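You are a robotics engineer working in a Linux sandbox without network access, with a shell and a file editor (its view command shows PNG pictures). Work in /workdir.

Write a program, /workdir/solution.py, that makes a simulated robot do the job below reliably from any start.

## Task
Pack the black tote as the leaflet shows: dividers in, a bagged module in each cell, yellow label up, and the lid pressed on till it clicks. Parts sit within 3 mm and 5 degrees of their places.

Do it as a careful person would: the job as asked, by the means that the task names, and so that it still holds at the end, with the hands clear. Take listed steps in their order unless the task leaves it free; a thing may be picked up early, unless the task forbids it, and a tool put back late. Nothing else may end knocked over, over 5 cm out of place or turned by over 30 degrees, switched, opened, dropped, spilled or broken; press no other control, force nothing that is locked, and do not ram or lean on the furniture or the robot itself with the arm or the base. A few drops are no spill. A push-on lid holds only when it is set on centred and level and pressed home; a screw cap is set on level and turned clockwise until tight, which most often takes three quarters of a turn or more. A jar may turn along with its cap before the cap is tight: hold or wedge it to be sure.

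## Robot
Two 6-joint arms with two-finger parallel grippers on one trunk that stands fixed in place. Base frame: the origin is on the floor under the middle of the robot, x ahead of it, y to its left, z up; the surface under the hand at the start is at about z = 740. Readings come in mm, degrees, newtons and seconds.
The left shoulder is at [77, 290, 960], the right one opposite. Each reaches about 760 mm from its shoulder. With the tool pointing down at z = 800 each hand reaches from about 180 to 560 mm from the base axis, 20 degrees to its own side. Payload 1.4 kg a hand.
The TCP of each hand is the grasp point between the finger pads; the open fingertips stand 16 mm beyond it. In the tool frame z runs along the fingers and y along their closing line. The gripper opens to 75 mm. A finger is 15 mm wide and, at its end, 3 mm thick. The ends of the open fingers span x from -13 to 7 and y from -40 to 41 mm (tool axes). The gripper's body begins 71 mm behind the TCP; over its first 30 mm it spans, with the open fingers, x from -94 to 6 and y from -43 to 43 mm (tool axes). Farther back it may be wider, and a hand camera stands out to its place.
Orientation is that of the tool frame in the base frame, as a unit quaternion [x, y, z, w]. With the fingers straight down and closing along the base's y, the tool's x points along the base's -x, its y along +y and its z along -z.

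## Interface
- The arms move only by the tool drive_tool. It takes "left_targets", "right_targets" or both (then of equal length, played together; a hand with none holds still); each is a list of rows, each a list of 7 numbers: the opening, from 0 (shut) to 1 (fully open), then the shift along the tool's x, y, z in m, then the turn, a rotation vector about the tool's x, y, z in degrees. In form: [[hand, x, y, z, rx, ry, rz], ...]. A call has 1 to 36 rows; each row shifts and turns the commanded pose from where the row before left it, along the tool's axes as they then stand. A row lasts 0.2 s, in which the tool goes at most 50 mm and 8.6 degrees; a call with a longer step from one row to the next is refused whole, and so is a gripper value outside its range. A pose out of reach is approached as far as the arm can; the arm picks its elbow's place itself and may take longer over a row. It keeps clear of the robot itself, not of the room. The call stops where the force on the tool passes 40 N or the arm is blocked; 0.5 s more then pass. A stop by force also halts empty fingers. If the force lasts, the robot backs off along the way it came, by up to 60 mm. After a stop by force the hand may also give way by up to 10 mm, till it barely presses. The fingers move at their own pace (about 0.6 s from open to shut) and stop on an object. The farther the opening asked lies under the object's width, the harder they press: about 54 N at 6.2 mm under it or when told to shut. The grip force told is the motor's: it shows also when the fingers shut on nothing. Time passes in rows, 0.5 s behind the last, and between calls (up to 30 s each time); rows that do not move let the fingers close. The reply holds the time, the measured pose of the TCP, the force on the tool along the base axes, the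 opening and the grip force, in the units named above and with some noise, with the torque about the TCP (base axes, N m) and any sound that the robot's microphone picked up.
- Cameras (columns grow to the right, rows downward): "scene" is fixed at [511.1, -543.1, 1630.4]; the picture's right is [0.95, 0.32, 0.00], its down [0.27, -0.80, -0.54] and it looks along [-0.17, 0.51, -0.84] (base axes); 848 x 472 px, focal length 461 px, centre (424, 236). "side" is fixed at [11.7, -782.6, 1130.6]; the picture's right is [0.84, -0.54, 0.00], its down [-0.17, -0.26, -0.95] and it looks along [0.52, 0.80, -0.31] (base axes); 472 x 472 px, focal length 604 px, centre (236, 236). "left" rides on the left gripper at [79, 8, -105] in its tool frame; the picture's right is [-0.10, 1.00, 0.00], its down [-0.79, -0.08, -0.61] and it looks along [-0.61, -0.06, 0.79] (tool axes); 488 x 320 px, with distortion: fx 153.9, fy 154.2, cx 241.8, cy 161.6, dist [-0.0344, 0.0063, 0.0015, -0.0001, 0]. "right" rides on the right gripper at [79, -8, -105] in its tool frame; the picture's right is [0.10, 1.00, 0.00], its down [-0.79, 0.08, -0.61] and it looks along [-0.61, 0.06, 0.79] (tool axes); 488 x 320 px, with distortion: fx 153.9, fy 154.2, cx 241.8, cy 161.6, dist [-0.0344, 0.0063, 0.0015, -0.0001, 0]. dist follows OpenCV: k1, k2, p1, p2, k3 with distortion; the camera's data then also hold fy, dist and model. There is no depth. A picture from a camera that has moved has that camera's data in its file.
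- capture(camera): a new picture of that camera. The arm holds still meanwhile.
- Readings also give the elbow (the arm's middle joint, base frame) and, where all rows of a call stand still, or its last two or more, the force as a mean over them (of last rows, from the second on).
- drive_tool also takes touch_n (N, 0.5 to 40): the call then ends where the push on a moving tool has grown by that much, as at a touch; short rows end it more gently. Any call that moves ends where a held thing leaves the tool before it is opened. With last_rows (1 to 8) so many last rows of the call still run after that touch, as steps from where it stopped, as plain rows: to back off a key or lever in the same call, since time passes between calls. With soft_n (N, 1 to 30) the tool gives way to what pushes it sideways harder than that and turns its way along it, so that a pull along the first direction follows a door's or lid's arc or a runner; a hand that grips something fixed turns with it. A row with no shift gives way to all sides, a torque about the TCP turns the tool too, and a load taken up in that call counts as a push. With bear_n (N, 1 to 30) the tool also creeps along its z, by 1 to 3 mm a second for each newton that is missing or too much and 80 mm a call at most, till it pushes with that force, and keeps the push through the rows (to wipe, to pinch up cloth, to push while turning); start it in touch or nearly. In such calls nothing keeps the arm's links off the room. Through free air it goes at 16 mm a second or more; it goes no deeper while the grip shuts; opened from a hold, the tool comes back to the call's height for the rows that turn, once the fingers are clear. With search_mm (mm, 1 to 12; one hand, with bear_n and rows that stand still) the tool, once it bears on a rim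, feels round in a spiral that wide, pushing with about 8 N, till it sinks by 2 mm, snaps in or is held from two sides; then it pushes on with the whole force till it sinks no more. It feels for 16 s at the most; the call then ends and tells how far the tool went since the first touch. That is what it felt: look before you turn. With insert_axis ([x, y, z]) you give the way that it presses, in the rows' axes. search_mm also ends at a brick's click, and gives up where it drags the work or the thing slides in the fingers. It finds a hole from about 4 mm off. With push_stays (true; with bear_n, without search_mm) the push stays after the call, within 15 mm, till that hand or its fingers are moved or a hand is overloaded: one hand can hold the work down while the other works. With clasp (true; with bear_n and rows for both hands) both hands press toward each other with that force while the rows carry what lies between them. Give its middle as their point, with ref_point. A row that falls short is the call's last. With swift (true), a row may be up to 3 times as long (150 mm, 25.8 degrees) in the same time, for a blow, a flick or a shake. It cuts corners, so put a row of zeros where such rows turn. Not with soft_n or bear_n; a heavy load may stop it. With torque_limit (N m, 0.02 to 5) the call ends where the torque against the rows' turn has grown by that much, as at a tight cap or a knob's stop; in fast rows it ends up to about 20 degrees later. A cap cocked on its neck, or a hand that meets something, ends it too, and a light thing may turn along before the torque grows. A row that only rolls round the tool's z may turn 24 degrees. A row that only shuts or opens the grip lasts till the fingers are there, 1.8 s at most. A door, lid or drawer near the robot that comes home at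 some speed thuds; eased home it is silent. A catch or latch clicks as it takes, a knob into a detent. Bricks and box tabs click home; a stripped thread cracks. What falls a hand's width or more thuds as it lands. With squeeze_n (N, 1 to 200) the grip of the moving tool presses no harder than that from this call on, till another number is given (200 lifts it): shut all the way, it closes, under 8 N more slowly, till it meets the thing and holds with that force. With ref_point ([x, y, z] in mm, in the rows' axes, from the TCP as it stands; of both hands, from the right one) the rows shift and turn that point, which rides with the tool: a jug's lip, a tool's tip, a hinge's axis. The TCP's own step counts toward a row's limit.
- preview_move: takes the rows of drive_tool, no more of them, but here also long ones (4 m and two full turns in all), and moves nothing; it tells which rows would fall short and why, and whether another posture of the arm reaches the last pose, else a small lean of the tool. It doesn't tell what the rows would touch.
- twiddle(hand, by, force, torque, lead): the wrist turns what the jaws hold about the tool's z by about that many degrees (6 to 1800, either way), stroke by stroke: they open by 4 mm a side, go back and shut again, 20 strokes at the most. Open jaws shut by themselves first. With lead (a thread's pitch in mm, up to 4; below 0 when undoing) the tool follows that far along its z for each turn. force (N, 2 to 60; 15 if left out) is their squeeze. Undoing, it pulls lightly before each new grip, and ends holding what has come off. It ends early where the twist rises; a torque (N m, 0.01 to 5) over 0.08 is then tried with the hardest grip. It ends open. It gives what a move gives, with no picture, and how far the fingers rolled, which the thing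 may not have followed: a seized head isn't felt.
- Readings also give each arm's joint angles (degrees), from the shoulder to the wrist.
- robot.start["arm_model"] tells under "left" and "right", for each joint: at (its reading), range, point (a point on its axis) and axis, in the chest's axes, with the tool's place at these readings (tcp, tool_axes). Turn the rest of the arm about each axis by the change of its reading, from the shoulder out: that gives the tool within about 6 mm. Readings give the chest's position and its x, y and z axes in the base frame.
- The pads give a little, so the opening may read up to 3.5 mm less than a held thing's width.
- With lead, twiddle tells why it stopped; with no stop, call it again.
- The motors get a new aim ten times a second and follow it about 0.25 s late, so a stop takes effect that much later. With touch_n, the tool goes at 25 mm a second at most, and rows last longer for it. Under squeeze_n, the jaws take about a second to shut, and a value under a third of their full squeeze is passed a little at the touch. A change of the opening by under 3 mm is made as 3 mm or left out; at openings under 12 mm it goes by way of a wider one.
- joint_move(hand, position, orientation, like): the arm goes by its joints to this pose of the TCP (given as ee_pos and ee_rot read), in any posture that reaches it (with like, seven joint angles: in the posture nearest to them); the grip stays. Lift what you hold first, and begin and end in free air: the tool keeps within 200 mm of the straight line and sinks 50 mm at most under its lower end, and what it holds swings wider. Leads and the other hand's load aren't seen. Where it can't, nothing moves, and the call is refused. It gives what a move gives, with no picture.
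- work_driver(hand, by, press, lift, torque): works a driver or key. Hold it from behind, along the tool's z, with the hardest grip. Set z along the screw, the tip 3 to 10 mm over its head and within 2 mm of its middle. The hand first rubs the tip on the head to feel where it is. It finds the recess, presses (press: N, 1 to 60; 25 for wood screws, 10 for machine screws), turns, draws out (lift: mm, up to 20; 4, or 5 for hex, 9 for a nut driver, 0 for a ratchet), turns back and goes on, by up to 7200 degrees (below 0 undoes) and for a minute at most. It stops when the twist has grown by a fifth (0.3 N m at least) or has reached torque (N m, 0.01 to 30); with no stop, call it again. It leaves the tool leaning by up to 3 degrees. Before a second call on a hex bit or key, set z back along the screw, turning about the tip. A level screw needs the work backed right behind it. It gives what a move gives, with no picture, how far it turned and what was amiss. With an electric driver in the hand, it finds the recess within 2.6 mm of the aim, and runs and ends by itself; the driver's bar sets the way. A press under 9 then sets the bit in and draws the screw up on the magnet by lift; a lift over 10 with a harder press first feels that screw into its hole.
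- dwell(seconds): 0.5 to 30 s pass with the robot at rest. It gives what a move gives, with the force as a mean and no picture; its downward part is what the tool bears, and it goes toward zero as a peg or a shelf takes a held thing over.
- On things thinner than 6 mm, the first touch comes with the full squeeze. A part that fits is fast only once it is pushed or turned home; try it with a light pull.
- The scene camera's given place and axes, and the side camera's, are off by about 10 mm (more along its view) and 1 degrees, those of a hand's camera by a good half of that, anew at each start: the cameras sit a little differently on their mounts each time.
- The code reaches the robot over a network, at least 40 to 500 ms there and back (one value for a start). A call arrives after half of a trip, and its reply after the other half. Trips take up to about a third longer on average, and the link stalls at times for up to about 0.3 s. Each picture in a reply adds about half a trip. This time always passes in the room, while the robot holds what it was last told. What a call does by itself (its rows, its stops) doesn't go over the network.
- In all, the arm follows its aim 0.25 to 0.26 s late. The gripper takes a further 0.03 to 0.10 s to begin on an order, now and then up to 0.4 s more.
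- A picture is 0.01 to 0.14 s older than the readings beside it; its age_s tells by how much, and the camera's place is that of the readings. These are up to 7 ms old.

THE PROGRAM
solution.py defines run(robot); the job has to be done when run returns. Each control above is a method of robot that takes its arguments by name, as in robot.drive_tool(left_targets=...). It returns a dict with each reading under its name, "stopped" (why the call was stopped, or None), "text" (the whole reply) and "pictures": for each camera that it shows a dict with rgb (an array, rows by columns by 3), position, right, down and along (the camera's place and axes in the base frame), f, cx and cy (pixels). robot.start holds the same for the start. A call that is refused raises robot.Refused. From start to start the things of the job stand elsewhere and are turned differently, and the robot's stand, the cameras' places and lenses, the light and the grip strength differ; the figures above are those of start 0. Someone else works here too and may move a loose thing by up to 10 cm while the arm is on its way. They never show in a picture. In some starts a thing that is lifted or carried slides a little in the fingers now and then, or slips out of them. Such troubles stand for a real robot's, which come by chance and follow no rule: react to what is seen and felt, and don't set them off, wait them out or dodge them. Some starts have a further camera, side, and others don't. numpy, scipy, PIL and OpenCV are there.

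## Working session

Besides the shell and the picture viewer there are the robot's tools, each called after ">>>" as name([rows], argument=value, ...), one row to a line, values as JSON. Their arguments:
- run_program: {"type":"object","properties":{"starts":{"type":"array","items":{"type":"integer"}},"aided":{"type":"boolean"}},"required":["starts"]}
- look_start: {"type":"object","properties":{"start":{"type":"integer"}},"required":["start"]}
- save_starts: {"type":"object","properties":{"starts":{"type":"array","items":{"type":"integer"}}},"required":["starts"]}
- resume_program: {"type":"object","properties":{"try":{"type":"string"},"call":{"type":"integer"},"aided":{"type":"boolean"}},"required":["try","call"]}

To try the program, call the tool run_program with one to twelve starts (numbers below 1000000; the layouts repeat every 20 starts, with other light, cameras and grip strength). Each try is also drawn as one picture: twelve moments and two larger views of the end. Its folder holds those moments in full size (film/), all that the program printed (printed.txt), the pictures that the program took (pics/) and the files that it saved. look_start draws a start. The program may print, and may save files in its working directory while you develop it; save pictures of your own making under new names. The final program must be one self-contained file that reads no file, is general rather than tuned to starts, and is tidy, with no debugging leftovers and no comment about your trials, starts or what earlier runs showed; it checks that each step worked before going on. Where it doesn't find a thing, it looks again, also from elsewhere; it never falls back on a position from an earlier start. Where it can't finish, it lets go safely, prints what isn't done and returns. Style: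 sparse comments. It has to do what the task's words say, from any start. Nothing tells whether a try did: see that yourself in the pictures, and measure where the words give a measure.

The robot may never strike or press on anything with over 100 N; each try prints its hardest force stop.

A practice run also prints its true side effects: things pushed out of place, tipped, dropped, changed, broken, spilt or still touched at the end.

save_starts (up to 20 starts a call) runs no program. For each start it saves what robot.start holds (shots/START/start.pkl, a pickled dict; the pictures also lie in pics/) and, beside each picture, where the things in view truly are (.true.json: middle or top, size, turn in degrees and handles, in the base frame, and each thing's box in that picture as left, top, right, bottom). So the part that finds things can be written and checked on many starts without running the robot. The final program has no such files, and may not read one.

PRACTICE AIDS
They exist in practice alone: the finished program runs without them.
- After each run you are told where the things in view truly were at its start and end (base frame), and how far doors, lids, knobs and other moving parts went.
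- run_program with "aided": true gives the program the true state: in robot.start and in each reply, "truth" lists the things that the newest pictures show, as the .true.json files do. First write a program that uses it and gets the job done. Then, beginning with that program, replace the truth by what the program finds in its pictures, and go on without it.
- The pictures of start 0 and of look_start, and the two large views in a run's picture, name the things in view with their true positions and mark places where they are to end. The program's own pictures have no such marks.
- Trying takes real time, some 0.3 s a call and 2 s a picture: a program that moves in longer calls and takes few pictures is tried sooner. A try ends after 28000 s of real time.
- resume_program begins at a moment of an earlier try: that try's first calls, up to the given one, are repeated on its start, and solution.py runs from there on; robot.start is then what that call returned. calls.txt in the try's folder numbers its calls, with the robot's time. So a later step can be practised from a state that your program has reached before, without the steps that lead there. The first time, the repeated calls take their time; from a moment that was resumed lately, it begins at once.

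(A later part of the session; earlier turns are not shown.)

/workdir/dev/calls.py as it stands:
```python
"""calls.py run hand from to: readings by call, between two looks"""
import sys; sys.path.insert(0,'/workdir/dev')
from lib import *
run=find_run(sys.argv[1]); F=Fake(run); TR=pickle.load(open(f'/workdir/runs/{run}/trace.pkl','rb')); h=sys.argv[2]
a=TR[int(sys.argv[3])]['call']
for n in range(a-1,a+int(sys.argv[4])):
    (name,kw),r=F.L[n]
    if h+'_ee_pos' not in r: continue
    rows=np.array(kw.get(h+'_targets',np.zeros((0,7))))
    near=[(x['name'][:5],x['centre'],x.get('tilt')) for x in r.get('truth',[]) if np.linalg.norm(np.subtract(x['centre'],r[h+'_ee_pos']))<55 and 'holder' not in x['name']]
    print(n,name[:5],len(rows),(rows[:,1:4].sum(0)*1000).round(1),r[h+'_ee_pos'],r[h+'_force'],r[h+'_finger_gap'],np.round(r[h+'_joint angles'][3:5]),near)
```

```bash
cd /workdir && python3 dev/calls.py 030_start65 right 145 45 | cut -c1-250 | sed "s/('bagge', \[[0-9., -]*776.0\], 0),\? \?//g; s/('\(long \|short\|black\)'[^)]*),\? \?//g"; grep -n "^p14[5-9]\|^p15[01]" runs/030_start65/log.txt | cut -c1-160
```

```text
629 drive 3 [-0.9 -0.9 -1. ] [433.7, -156.3, 831.8] [1.1, 0.0, 0.1] 20.2 [99. 49.] [('bagge', [434.0, -164.0, 796.0], 1)]
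630 drive 3 [-0.5 -0.3 -0.4] [434.0, -156.5, 831.6] [1.7, 0.9, -1.0] 20.2 [99. 49.] [('bagge', [434.0, -164.0, 796.0], 1)]
631 drive 3 [-0.6 -0.3 -0.4] [433.9, -157.2, 833.5] [-0.7, -0.6, -0.6] 20.2 [98. 50.] [('bagge', [434.0, -164.0, 798.0], 1)]
632 drive 3 [-0.8 -0.4 -0. ] [433.9, -157.2, 833.5] [0.5, 0.0, -0.2] 20.2 [98. 50.] [('bagge', [434.0, -164.0, 798.0], 1)]
633 drive 3 [-0.5 -0.4 -0.1] [434.0, -157.6, 833.6] [0.4, 0.5, -1.1] 20.2 [98. 50.] [('bagge', [434.0, -164.0, 798.0], 1)]
634 dwell 0 [0. 0. 0.] [434.0, -157.6, 833.6] [0.2, 0.7, -0.8] 20.2 [98. 50.] [('bagge', [434.0, -164.0, 798.0], 1)]
637 drive 3 [-0.7 -0.7 -0.1] [434.0, -157.6, 833.8] [2.6, 1.2, 0.5] 20.2 [98. 50.] [('bagge', [434.0, -164.0, 798.0], 1)]
638 drive 3 [-0.5 -0.9  0.3] [433.8, -158.5, 832.9] [0.7, 1.0, -0.8] 20.2 [99. 50.] [('bagge', [434.0, -165.0, 798.0], 1)]
639 drive 3 [ 0.4 -0.8  0.3] [433.7, -158.2, 832.9] [0.3, 0.3, 0.1] 20.2 [99. 50.] [('bagge', [434.0, -165.0, 798.0], 1)]
640 drive 3 [ 0.4 -0.9  0.3] [433.5, -158.0, 832.7] [2.2, 1.3, -0.5] 20.2 [99. 50.] [('bagge', [434.0, -165.0, 797.0], 1)]
641 drive 3 [ 0.5 -0.3  0.1] [433.4, -157.8, 832.7] [2.1, 0.6, 0.7] 20.2 [99. 50.] [('bagge', [434.0, -165.0, 797.0], 1)]
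642 dwell 0 [0. 0. 0.] [433.4, -157.8, 832.7] [1.9, -0.3, -0.5] 20.2 [99. 50.] [('bagge', [434.0, -165.0, 797.0], 1)]
645 drive 3 [-0.1 -0.9  0.2] [433.1, -158.1, 832.7] [0.1, 0.0, -0.7] 20.2 [99. 50.] [('bagge', [434.0, -165.0, 798.0], 1)]
646 dwell 0 [0. 0. 0.] [433.1, -158.2, 832.7] [0.1, 0.1, -1.0] 20.2 [99. 50.] [('bagge', [434.0, -165.0, 798.0], 1)]
649 drive 2 [0. 0. 0.] [428.5, -159.2, 832.8] [-0.2, 0.5, 0.5] 24.1 [99. 51.] []
650 drive 3 [ -5.5  -3.  -26.3] [417.6, -162.0, 855.3] [0.8, -1.1, -1.2] 24.1 [97. 58.] []
651 drive 1 [ 0.8  4.4 -3.4] [423.1, -161.4, 859.7] [0.5, 0.0, 0.4] 45.2 [96. 58.] []
652 dwell 0 [0. 0. 0.] [423.1, -161.4, 859.7] [0.8, -1.0, -0.1] 45.2 [96. 58.] []
655 dwell 0 [0. 0. 0.] [423.2, -161.4, 859.8] [0.1, 0.9, -0.5] 45.2 [96. 58.] []
656 drive 0 [0. 0. 0.] [423.2, -161.3, 859.9] [0.6, -0.2, -0.3] 45.2 [96. 58.] []
657 drive 25 [91.8 -5.9 28.2] [294.6, -145.0, 829.3] [0.5, 0.2, 0.4] 33.3 [131.  29.] []
658 dwell 0 [0. 0. 0.] [294.5, -145.0, 829.3] [0.0, -0.2, -0.1] 33.3 [131.  29.] []
660 drive 2 [-0.7  2.4 23. ] [292.9, -139.1, 807.0] [-0.1, 0.2, 1.4] 33.3 [132.  24.] [('blue ', [298.0, -147.0, 758.0], 0)]
661 dwell 0 [0. 0. 0.] [292.7, -139.2, 806.6] [-0.3, -0.5, 0.9] 33.3 [132.  24.] [('blue ', [298.0, -147.0, 758.0], 0)]
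663 drive 4 [ 2.3  1.6 28.5] [292.5, -133.8, 778.9] [2.5, 0.4, -0.3] 33.3 [134.  17.] [('blue ', [298.0, -147.0, 758.0], 0)]
664 drive 1 [-0.2 -1.   0.8] [292.4, -134.3, 776.3] [-1.3, -0.7, 0.8] 33.3 [134.  16.] [('blue ', [298.0, -147.0, 758.0], 0)]
665 drive 1 [ 0.9 -0.4  0.8] [293.6, -135.2, 775.4] [2.0, 0.4, 0.1] 33.3 [134.  16.] [('blue ', [298.0, -147.0, 758.0], 0)]
666 drive 2 [0. 0. 0.] [293.5, -135.0, 775.4] [-1.0, -0.7, 0.3] 11.5 [134.  16.] [('blue ', [297.0, -146.0, 759.0], 0)]
667 drive 7 [-20.3  -3.2 -86.5] [290.8, -138.0, 858.5] [0.2, 0.5, -1.4] 11.5 [126.  38.] [('blue ', [294.0, -149.0, 841.0], 1)]
668 drive 10 [ -40.5 -182.5   14.2] [479.0, -113.3, 864.8] [-1.9, -1.2, -2.6] 11.5 [74. 56.] [('blue ', [480.0, -119.0, 847.0], 0)]
669 drive 0 [0. 0. 0.] [478.9, -113.5, 864.9] [-2.9, -0.5, -1.9] 11.5 [74. 56.] [('blue ', [480.0, -119.0, 847.0], 0)]
670 dwell 0 [0. 0. 0.] [479.0, -113.5, 864.9] [-2.2, -0.4, -1.6] 11.5 [74. 56.] [('blue ', [480.0, -119.0, 847.0], 0)]
392:p145 held (67,76) (202,205) off [0.6 -1.2 20.3 -0.3 0.0 -0.1]
393:p145   cen [-0.6 1.2 0.7 0.3 -0.0 0.1]
394:p145   cen [-0.6 1.2 0.7 0.3 -0.0 0.1]
395:p145   cen [-0.5 1.3 0.5 0.3 -0.0 0.1]
396:p145   cen [-0.9 1.3 0.7 0.3 -0.0 -0.0]
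397:p145   cen [-0.8 0.5 -0.0 -0.1 -0.1 -0.1]
398:p145   cen [-0.8 0.5 -0.0 -0.1 -0.1 -0.1]
399:p147 held (72,79) (202,204) off [0.5 -1.1 22.3 -0.1 0.0 0.0]
400:p147   cen [-0.5 1.1 0.0 0.1 -0.0 -0.0]
401:p147   cen [-0.5 1.1 0.0 0.1 -0.0 -0.0]
402:p147   cen [-0.5 1.1 0.0 0.1 -0.0 -0.0]
403:p147   cen [0.2 0.8 0.0 0.0 -0.0 -0.1]
404:p147   cen [0.5 1.0 0.0 0.1 -0.0 0.0]
405:p147   cen [0.2 0.9 0.0 0.1 0.0 0.0]
406:p149 held (74,79) (201,203) off [-0.3 -1.1 21.4 -0.1 -0.1 -0.0]
407:p149   cen [0.3 1.1 0.0 0.1 0.1 0.0]
408:p149   cen [0.3 1.1 0.0 0.1 0.1 0.0]
409:p149   cen [-0.0 0.5 0.0 0.1 0.1 -0.0]
410:p151 held (71,79) (201,203) off [-0.4 -1.1 21.6 -0.2 -0.1 -0.1]
411:p151   cen [0.4 1.1 0.0 0.2 0.1 0.1]
412:p151 release 769.00 [-0.4 -1.1 21.6 -0.2 -0.1 -0.1] [0.1 0.1 -1.0] 3.81
413:p151 opened 24.10 [-2.4 4.3 21.9 0.8 0.2 0.0]
```

```bash
cd /workdir && ls && wc -l src/*
```

```text
build.sh
dev
final.sh
pics
runs
shots
solution.py
src
start0
tmp
   82 src/a_head.py
   46 src/b_kinematics.py
   74 src/c_shapes.py
   53 src/c_things.py
  305 src/d_vision.py
  145 src/e_belief.py
  193 src/f_arm.py
  227 src/g_scene.py
  170 src/h_planning.py
  469 src/i_job.py
 1764 total
```

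```bash
cd /workdir && cat src/i_job.py
```

```text
# ---------------------------------------------------------------- the job

class Setback(Exception):
    """A step went wrong in a way that another try may mend."""


class Trouble(Exception):
    """Something that another try does not mend."""


class Packer:
    CLEAR = RIM + 18  # a part's underside over the tote

    def __init__(self, robot):
        self.scene = Scene(robot)
        self.robot = robot  # dev
        self.arms, self.watcher, self.views = self.scene.arms, None, []
        self.setbacks, self.failed = 0, []

    # moving

    def mind_grips(self):
        for part in [arm.held for arm in self.arms if arm.held and not arm.holds(arm.width)]:
            self.scene.lose(part)
            raise Setback(f'the {part.name} slipped out')

    def move(self, arm, *goals, **options):
        stop = arm.go(*goals, **options)
        self.mind_grips()
        return stop

    def travel(self, arm, goal, **options):
        """Goes to a pose by way of a height that clears all that is on the table."""
        for margin in 0.5, 5:
            over = [shift(z=max(0, self.scene.top + 20 - arm.lowest(T))) @ T for T in (arm.T, goal)]
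            if not self.move(arm, *over, goal, margin=margin, **options):
                return
        raise Setback(f'the {arm.hand} arm was stopped on its way')

    def park(self, arm):
        goal = shift(220, 400 * arm.side, 980) @ DOWN
        if arm is self.watcher:
            self.watcher = None
        if np.linalg.norm(arm.T[:3, 3] - goal[:3, 3]) > 40:
            self.travel(arm, goal)

    # looking

    def look(self, *arms):
        arms[0].rest()
        self.mind_grips()
        self.views = [arm.picture() for arm in arms if arm]
        found = self.scene.read(self.views)
        trace(self, found)  # dev
        return found

    def viewpoints(self, spot, height=360):
        """Hands and poses from which a camera looks down on a spot, the best first."""
        options = []
        for arm, swing in itertools.product(self.arms, (0, 35, -35)):
            heading = np.degrees(np.arctan2(spot[1] - 300 * arm.side, spot[0] - 60)) + swing
            for pitch in range(-8, 40, 4):
                eye = shift(*spot[:2], TABLE + height) @ turn(z=heading) @ shift(x=(30 - height) * np.tan(np.radians(pitch + 17)))
                goal = eye @ turn(y=-pitch) @ DOWN @ shift(*-arm.mount[:3, 3])
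                if arm.margin(goal) > 12 and not arm.held:
                    options.append((pitch + abs(swing) - 0.05 * spot[1] * arm.side, arm, goal))
                    break
        return [option[1:] for option in sorted(options, key=cheapest)]

    def visit(self, arm, goal):
        self.park(arm.other)
        self.travel(arm, shift(z=max(0, 930 - arm.T[2, 3])) @ arm.T)
        arm.opening, self.watcher = 0.2, None
        self.travel(arm, goal)
        return self.look(arm)

    def find(self, base, spot):
        """Searches for a thing that stands on the table: about this spot first, then all over."""
        self.scene.forget(base)
        for k, start in enumerate([spot, spot, (430, 0), (430, 260), (430, -260), (260, 0), (300, 330), (300, -330)]):
            for _ in range(2):
                options = [] if start is None else self.viewpoints(start)
                if options:
                    self.visit(*options[k % 2 % len(options)])
                    start = self.scene.search(self.views[0], base)
                if base in self.scene.known:
                    return
        raise Trouble(f'the {base.name} is not to be seen')

    def locate(self, part):
        """Searches for a part that has fallen or been moved: about where it was, then all over."""
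        scene = self.scene
        for spot, height in (part.last_seen, 260), (part.last_seen, 360), ((430, 0), 360), ((430, 280), 360), ((430, -280), 360):
            views = []
            for offset in (0, -100), (-20, 0), (70, 0), (0, 100):
                for arm, goal in self.viewpoints(np.add(spot, offset), height)[:1]:
                    self.visit(arm, goal)
                    views.append(self.views[0].kept())
            if len(views) > 1 and scene.retrieve(views, part, spot, height - 120):
                break
        else:
            return
        for (parts, seat), flip in itertools.product(self.steps(), FLIPS):
            off = twist(inv(scene.tote.T @ seat @ flip) @ part.T)
            if part in parts and part is not scene.lid and np.abs(off).max() < 6 and off[2] < 3.5 and not self.taken(seat):
                scene.lodge(part, scene.tote, inv(scene.tote.T) @ part.T, part.play)

    def survey(self):
        scene = self.scene
        if scene.known: return  # dev
        for arm in self.arms:
            views = []
            for x, y, yaw in (260, 200, 0), (230, 300, 35), (300, 230, -25), (220, 330, 10):
                arm.go(shift(x, y * arm.side, 950) @ turn(z=yaw * arm.side) @ turn(y=15) @ DOWN)
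                arm.rest()
                views.append(arm.picture())
                if len(views) > 1 and arm.find_fingers(views):
                    break
            else:
                raise Trouble(f'the {arm.hand} camera does not show its fingers')
        self.find(scene.nest, (480, -20))
        x, y = scene.nest.T[:2, 3]
        for base, spot in (scene.lid, (x - 180, y - 10)), (scene.bag_holder, (x - 50, y - 280)), (scene.card_holder, (x - 30, y + 270)):
            self.find(base, spot)

    def recover(self):
        """Finds again what has been lost from sight."""
        scene = self.scene
        for thing in scene.all:
            if thing not in scene.known:
                if getattr(thing, 'last_seen', None) is not None:
                    self.locate(thing)
                elif thing.parent is None:
                    self.find(thing, thing.T[:2, 3])

    def watch(self, arm, spot, busy, bearings=(25, 15, 35, 45)):
        """Stands a hand where its camera sees a spot from the side, clear of the other hand's poses."""
        other, options = np.vstack([apply(T, CORE) for T in busy]), []
        for distance, bearing, pitch in itertools.product(range(250, 391, 20), bearings, (15, 5, 28, -5)):
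            eye = shift(*spot[:2], 960) @ turn(z=-bearing * arm.side) @ shift(x=-distance)
            goal = eye @ turn(z=45 * arm.side) @ turn(y=-pitch) @ DOWN @ shift(*-arm.mount[:3, 3])
            berth = np.linalg.norm(apply(goal, CORE)[:, None] - other, axis=2).min()
            options.append((-min(arm.margin(goal), 6) - 0.3 * min(berth, 150 + 15 * (self.setbacks % 4)), goal))
        arm.opening = 0.2
        self.travel(arm, min(options, key=cheapest)[1])
        self.watcher = arm

    # fetching

    def sight(self, arm, part):
        """Makes sure that a part is where it is thought to be and, after a mishap, that its neighbours are."""
        scene, found = self.scene, self.look(arm)
        log('at part', tuple(found[part]), part.T[:3, 3])  # dev
        if share(found[part]) < 0.4:
            base = part.parent or part
            if base in scene.colours and share(found[base]) < 0.4 and self.setbacks % 2 == 0:
                scene.forget(base)
            else:
                scene.lose(part)
            raise Setback(f'the {part.name} is not where it was')
        for other in scene.known if self.setbacks % 2 else ():
            if other.solids[0].colour == part.colour and other.parent is not scene.tote and found[other][1] > 50 and share(found[other]) < 0.3:
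                scene.lose(other)
                raise Setback(f'a {other.name} has been knocked')

    def seize(self, arm, part, grip, goal):
        """Shuts the fingers on a part. Draws them back if they have not met it."""
        opening, edgewise = 75 * arm.opening, part.thickness < 8 < grip.width
        if arm.settle(goal @ shift(z=3 * edgewise), 1.3) < 8:
            arm.grip(0, squeeze_n=15 if edgewise else part.squeeze)
            log('gripped', arm.gap, arm.reply[arm.hand + '_finger_force'], arm.force, twist(inv(arm.T) @ part.T @ grip.pose))  # dev
            if arm.holds(grip.width):
                return True
            arm.grip(opening)
        arm.go(arm.T @ shift(z=-40), step=20)
        return False

    def pick(self, arm, part, grip, spare, meanwhile):
        def over(back):
            return leaned(arm, shift(*back * outward) @ part.T, grip.pose, grip.pose[2, 3])[0]

        lodged = part.parent is not None
        outward = part.T[:3, 2] if lodged else -(part.T @ grip.pose)[:3, 2]
        arm.opening = min(grip.width + spare, 75) / 75
        self.failed.append((arm, over(0)))
        self.travel(arm, over(50))
        meanwhile()
        self.sight(arm, part)
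        arm.go(over(part.depth + 8), step=15)
        self.sight(arm, part)
        arm.settle(over(part.depth + 8), spare / 5)
        arm.go(over(0), step=8)
        if not self.seize(arm, part, grip, over(0)):
            self.scene.lose(part)
            raise Setback(f'the fingers missed the {part.name}')
        self.failed.pop()
        self.scene.take(part, arm, grip.pose, grip.width)
        if not lodged and part.thickness < 8 and part.T[2, 2] > 0.95:  # aslant, it would jam between the holder's posts
            self.move(arm, self.aim(arm, squared(part.T)), step=10, rest=1)
        out = part.T @ shift(z=20) if lodged else shift(z=20) @ part.T
        self.move(arm, *[self.aim(arm, place) for place in (out, shift(z=max(0, self.CLEAR - out[2, 3])) @ out)], step=20)

    def hand_over(self, giver, grip):
        part, taker = giver.held, giver.other
        self.park(taker)
        self.travel(giver, meeting(giver, giver.grip_now, grip) @ inv(part.place))
        taker.opening = grip.opening / 75
        aside = max((shift(y=y, z=-80) for y in (120, -120)), key=lambda offset: taker.margin(part.T @ grip.pose @ offset))
        for offsets, step in ([aside], 40), ([shift(z=-80), shift(z=-35)], 20), ([np.eye(4)], 8):
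            stop = taker.go(*[part.T @ grip.pose @ offset for offset in offsets], step=step)
            found = self.look(giver, taker)
            log('meet', stop, tuple(found[part]), twist(inv(taker.T) @ part.T @ grip.pose))  # dev
            if stop or share(found[part]) < 0.3:
                taker.go(part.T @ grip.pose @ shift(z=-90), step=20)
                raise Setback('the hands did not meet')
        if not self.seize(taker, part, grip, part.T @ grip.pose):
            raise Setback(f'the {taker.hand} hand missed the {part.name}')
        opening = giver.grip_now.opening
        self.scene.take(part, taker, grip.pose, grip.width)
        giver.grip(opening)
        giver.go(giver.T @ shift(z=-70), step=20)
        self.park(giver)

    def aim(self, arm, place, pivot=0):
        return leaned(arm, place, inv(arm.held.place), pivot)[0]

    def plan(self, parts, seat):
        """A route for one of these parts, and how far to open for it. Fallen ones come first; at last a finger may edge its way in."""
        at_hand = [part for part in parts if part in self.scene.known]
        fallen = [part for part in at_hand if part.parent is None]
        for some, spare, least in (fallen, 21, 2), (at_hand, 21, 2), (at_hand, 8, 1), (at_hand, 8, -6):
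            route = some and Planner(self.scene, some, seat, self.watcher, self.failed, spare, least).route()
            if route:
                return route, spare
        raise Trouble(f'the {parts[0].name} is {"out of reach" if at_hand else "lost"}')

    def fetch(self, parts, seat):
        """Brings one of these parts over a seat, in view of the other hand. Gives the arm, and the seat turned to suit."""
        scene, watching = self.scene, False
        for _ in range(5):
            parts = [arm.held for arm in self.arms if arm.held] or parts
            route, spare = self.plan(parts, seat)
            _, part, ((arm, grip), *later), k = route
            log('plan', part.name, route[0], *[(a.hand, g.pose[:3, 3], twist(g.pose @ DOWN)[3:]) for a, g in route[2]])  # dev
            goal = scene.tote.T @ seat @ FLIPS[k]
            busy = [leaned(arm, raised(goal, z), grip.pose)[0] for z in (self.CLEAR, RIB_TOP, goal[2, 3])]
            if not arm.held:
                watching = not later and (part.T - goal)[1, 3] * arm.side > 150
                if not watching or self.watcher is not arm.other:
                    self.park(arm.other)
                if self.watcher is arm:
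                    self.park(arm)
                self.pick(arm, part, grip, spare, lambda: watching and self.watch(arm.other, goal[:3, 3], busy))
            elif later:
                self.hand_over(arm, later[0][1])
                watching = False
            if arm.held and not later:
                if not watching:
                    self.park(arm.other)
                self.travel(arm, self.aim(arm, raised(goal, self.CLEAR)), step=30)
                if not watching:
                    self.watch(arm.other, goal[:3, 3], busy)
                return arm, seat @ FLIPS[k]
        raise Setback(f'the {parts[0].name} does not get into a hand that can place it')

    # placing

    def check(self, arm, seat):
        """Makes sure that the held part and the tote are both seen."""
        scene, part = self.scene, arm.held
        for _ in range(2):
            found = self.look(arm, self.watcher)
            log('held', tuple(found[part]), tuple(found[scene.tote]), 'off', twist(inv(scene.tote.T @ seat) @ part.T))  # dev
            tote_seen = share(found[scene.tote]) > 0.5 or part is scene.lid
            if tote_seen and share(found[part]) > 0.4:
                return
            self.move(arm, shift(z=6) @ arm.T)
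        if not tote_seen:
            scene.forget(scene.nest)
        raise Setback(f'the {part.name} and the tote are not seen together')

    def steer(self, arm, seat, z):
        """The tool's pose with the held part above its seat. A leaning module points at it, as far as its cell lets it."""
        sunk = max(0, CARD_TOP - z)
        pointing = np.maximum(sunk - 3.6 / np.sin(np.radians(np.abs(LEANS) + 0.01)), -min(sunk, 10))
        return self.aim(arm, raised(self.scene.tote.T @ seat, z), pointing if arm.held in self.scene.modules else sunk / 2)

    def miss(self, arm, seat, z):
        part = arm.held
        miss = twist(inv(part.T) @ self.steer(arm, seat, z) @ part.place)
        log('  cen', miss)  # dev
        return np.linalg.norm(miss * [1, 1, 0.5, 0.3, 0.3, part.length / 115])

    def line_up(self, arm, seat, within, heights):
        """Brings the held part straight above its seat, between two heights, till a look bears that out."""
        def height():
            return np.clip(arm.held.T[2, 3], *heights)

        for looks in range(5):
            for _ in range(5):
                if self.miss(arm, seat, height()) < within:
                    break
                self.move(arm, self.steer(arm, seat, height() - arm.behind), rest=2, gain=(0.6, 0.6, 0))
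            self.check(arm, seat)
            if self.miss(arm, seat, height()) < within + 0.15 * (1 + looks):
                break

    def lower(self, arm, seat, z, stride=6):
        """Lowers the held part step by step, steering it. Tells whether it got there."""
        part = arm.held
        for _ in range(50):
            if part.T[2, 3] < z + 1.5:
                return True
            aim = part.T[2, 3] - arm.behind - np.clip(part.T[2, 3] - z, 2, stride)
            stop = self.move(arm, self.steer(arm, seat, aim), step=stride / 2 + 1, gain=(0.35, 0.35, 0))
            log('  low', twist(inv(self.scene.tote.T @ seat) @ part.T), arm.force, arm.behind)  # dev
            if stop or arm.behind > 16:
                break
        self.move(arm, arm.T, gain=(0, 0, 0))
        return False

    def insert(self, parts, seat):
        scene = self.scene
        arm, seat = self.fetch(parts, seat)
        part = arm.held
        gap = 24 if part in scene.modules else 11
        self.check(arm, seat)
        self.lower(arm, seat, RIM + 4, 8)
        self.line_up(arm, seat, 0.8 if part.thickness < 8 else 1.5, (RIM, RIM + 12))
        if not self.lower(arm, seat, CARD_TOP - 12):
            self.move(arm, self.aim(arm, raised(part.T, RIM + 8)), step=20)
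            raise Setback(f'the {part.name} does not go in')
        self.check(arm, seat)
        end = 3 + next(z for z in np.arange(FLOOR - 2, RIM + 60) if room(scene, self.steer(arm, seat, z), gap + 3) > 0.5)
        if not self.lower(arm, seat, end):
            end = part.T[2, 3] + 3
        if part in scene.modules:
            self.line_up(arm, seat, 0.65, (end - 1, end + 1.5))
        log('release', end, twist(inv(scene.tote.T @ seat) @ part.T), arm.force, room(scene, arm.T, gap))  # dev
        arm.grip(gap)
        log('opened', arm.gap, twist(inv(scene.tote.T @ seat) @ part.T))  # dev
        if arm.gap < gap - 1.2:
            arm.grip(gap - 3.1)
        grasp, held = inv(part.place), part.T
        scene.lodge(part, scene.tote, seat, part.play)
        arm.go(leaned(arm, shift(z=25) @ held, grasp, part.height)[0], step=12)
        arm.opening = 0.6 if room(scene, arm.T, 45) > 3 else arm.opening
        arm.go(leaned(arm, raised(held, max(RIM - 15, held[2, 3] + 28)), grasp, part.height)[0], step=20)
        self.look(arm, self.watcher)
        found = scene.landed(self.views, part)
        trace(self, found, True)  # dev
        off = twist(inv(seat) @ part.place)
        log('PLACED', part.name, tuple(found[part]), off)  # dev
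        if share(found[part]) < 0.25 or off[2] > 3.5:
            scene.lose(part)
            raise Setback(f'the {part.name} is not seen in its seat')

    def close(self, seat):
        scene, lid = self.scene, self.scene.lid
        arm, seat = self.fetch([lid], seat)
        arm.clicked = False
        for _ in range(3):
            self.check(arm, seat)
            self.lower(arm, seat, RIM + 5, 6)
            for bearings in (80, 70, 90), (25, 15, 35, 45):
                self.watch(arm.other, lid.centre, [arm.T], bearings)
                self.line_up(arm, seat, 0.6, (RIM + 3, RIM + 10))
            self.lower(arm, seat, RIM - 12, 4)
            self.check(arm, seat)
            if lid.T[2, 3] < RIM - 3:
                break
            self.move(arm, self.aim(arm, raised(lid.T, RIM + 10)), step=10)
        else:
            raise Setback('the lid does not go over the rim')
        rest = arm.T
        for depth in range(12, 160, 6):
            stop = arm.go(shift(z=-depth) @ rest, step=6, gain=(0, 0, 0))
            log('press', stop, twist(inv(scene.tote.T @ seat) @ lid.T), arm.force)  # dev
            if stop or arm.force[2] > 37 or arm.clicked:
                break
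        arm.go(shift(z=-3) @ rest, step=10)
        if not arm.clicked:
            raise Setback('the lid did not click')
        arm.grip(30)
        scene.lodge(lid, scene.tote, seat, lid.play)
        arm.go(shift(z=45) @ rest, step=20)
        found = self.look(arm, self.watcher)
        log('LID', arm.clicked, tuple(found[lid]), twist(inv(seat) @ lid.place))  # dev
        if share(found[lid]) < 0.3:
            scene.lose(lid)
            raise Trouble('the lid clicked, but is not seen on the tote')

    # the whole

    def taken(self, seat):
        return any(np.linalg.norm((part.place - seat)[:3, 3]) < 10 and abs(part.place[:3, 0] @ seat[:3, 0]) > 0.9
                   for part in self.scene.contents(self.scene.tote))

    def steps(self):
        scene, floor = self.scene, shift(z=FLOOR - TABLE)
        yield [scene.short], floor @ turn(z=90)
        for y in -31, 0, 31:
            yield scene.longs, floor @ shift(y=y)
        for x, y in itertools.product((43.8, -43.8), (-46, -15.5, 15.5, 46)):
            yield scene.modules, floor @ shift(x, y)
        yield [scene.lid], shift(z=62)

    def pack(self):
        scene = self.scene
        self.survey()
        for parts, seat in self.steps():
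            self.setbacks, self.failed = 0, []
            while not self.taken(seat):
                try:
                    self.recover()
                    if parts[0] is scene.lid:
                        self.close(seat)
                    elif not self.taken(seat):
                        self.insert([part for part in parts if part.parent is not scene.tote], seat)
                    snapshot(self)  # dev
                except Setback as setback:
                    log('SETBACK', setback)  # dev
                    self.setbacks += 1
                    if self.setbacks == 12:
                        raise Trouble(setback) from None
                    print(f'{setback}; trying again')

    def let_go(self, arm):
        """Sets what a hand holds down on the freest patch of the table."""
        others = np.array([thing.T[:2, 3] for thing in self.scene.known if thing is not arm.held])
        spots = corners(range(-200, 41, 40), range(-440, 441, 40), (0,)) + self.scene.nest.T[:3, 3] * [1, 1, 0]
        low = shift(*-arm.held.centre[:2], TABLE + 3 - arm.lowest(arm.T)) @ arm.T

        def freedom(spot):
            return min(np.linalg.norm(others - spot[:2], axis=1).min(), 220) + 10 * min(arm.margin(shift(*spot) @ low), 3)

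        self.park(arm.other)
        self.travel(arm, shift(*max(spots, key=freedom)) @ low, step=20)
        arm.grip(min(arm.width + 25, 75))
        self.scene.lose(arm.held)
        arm.go(arm.T @ shift(z=-40), step=20)

    def leave(self):
        """Empties the hands and takes them clear of the tote."""
        for arm in sorted(self.arms, key=lambda arm: not arm.held):
            with contextlib.suppress(Setback):
                if arm.held:
                    self.let_go(arm)
            with contextlib.suppress(Setback):
                self.park(arm)

    def report(self):
        missing = collections.Counter(parts[0].name for parts, seat in self.steps() if not self.taken(seat))
        if missing:
            print('Not in place:', ', '.join(f'{count} x {name}' for name, count in missing.items()))
        else:
            print('The tote is packed and its lid has clicked.')


def run(robot):
    packer = Packer(robot)
    try:
        packer.pack()
    except Exception as trouble:
        print(f'Cannot go on: {trouble}')
    packer.report()
    packer.leave()
```

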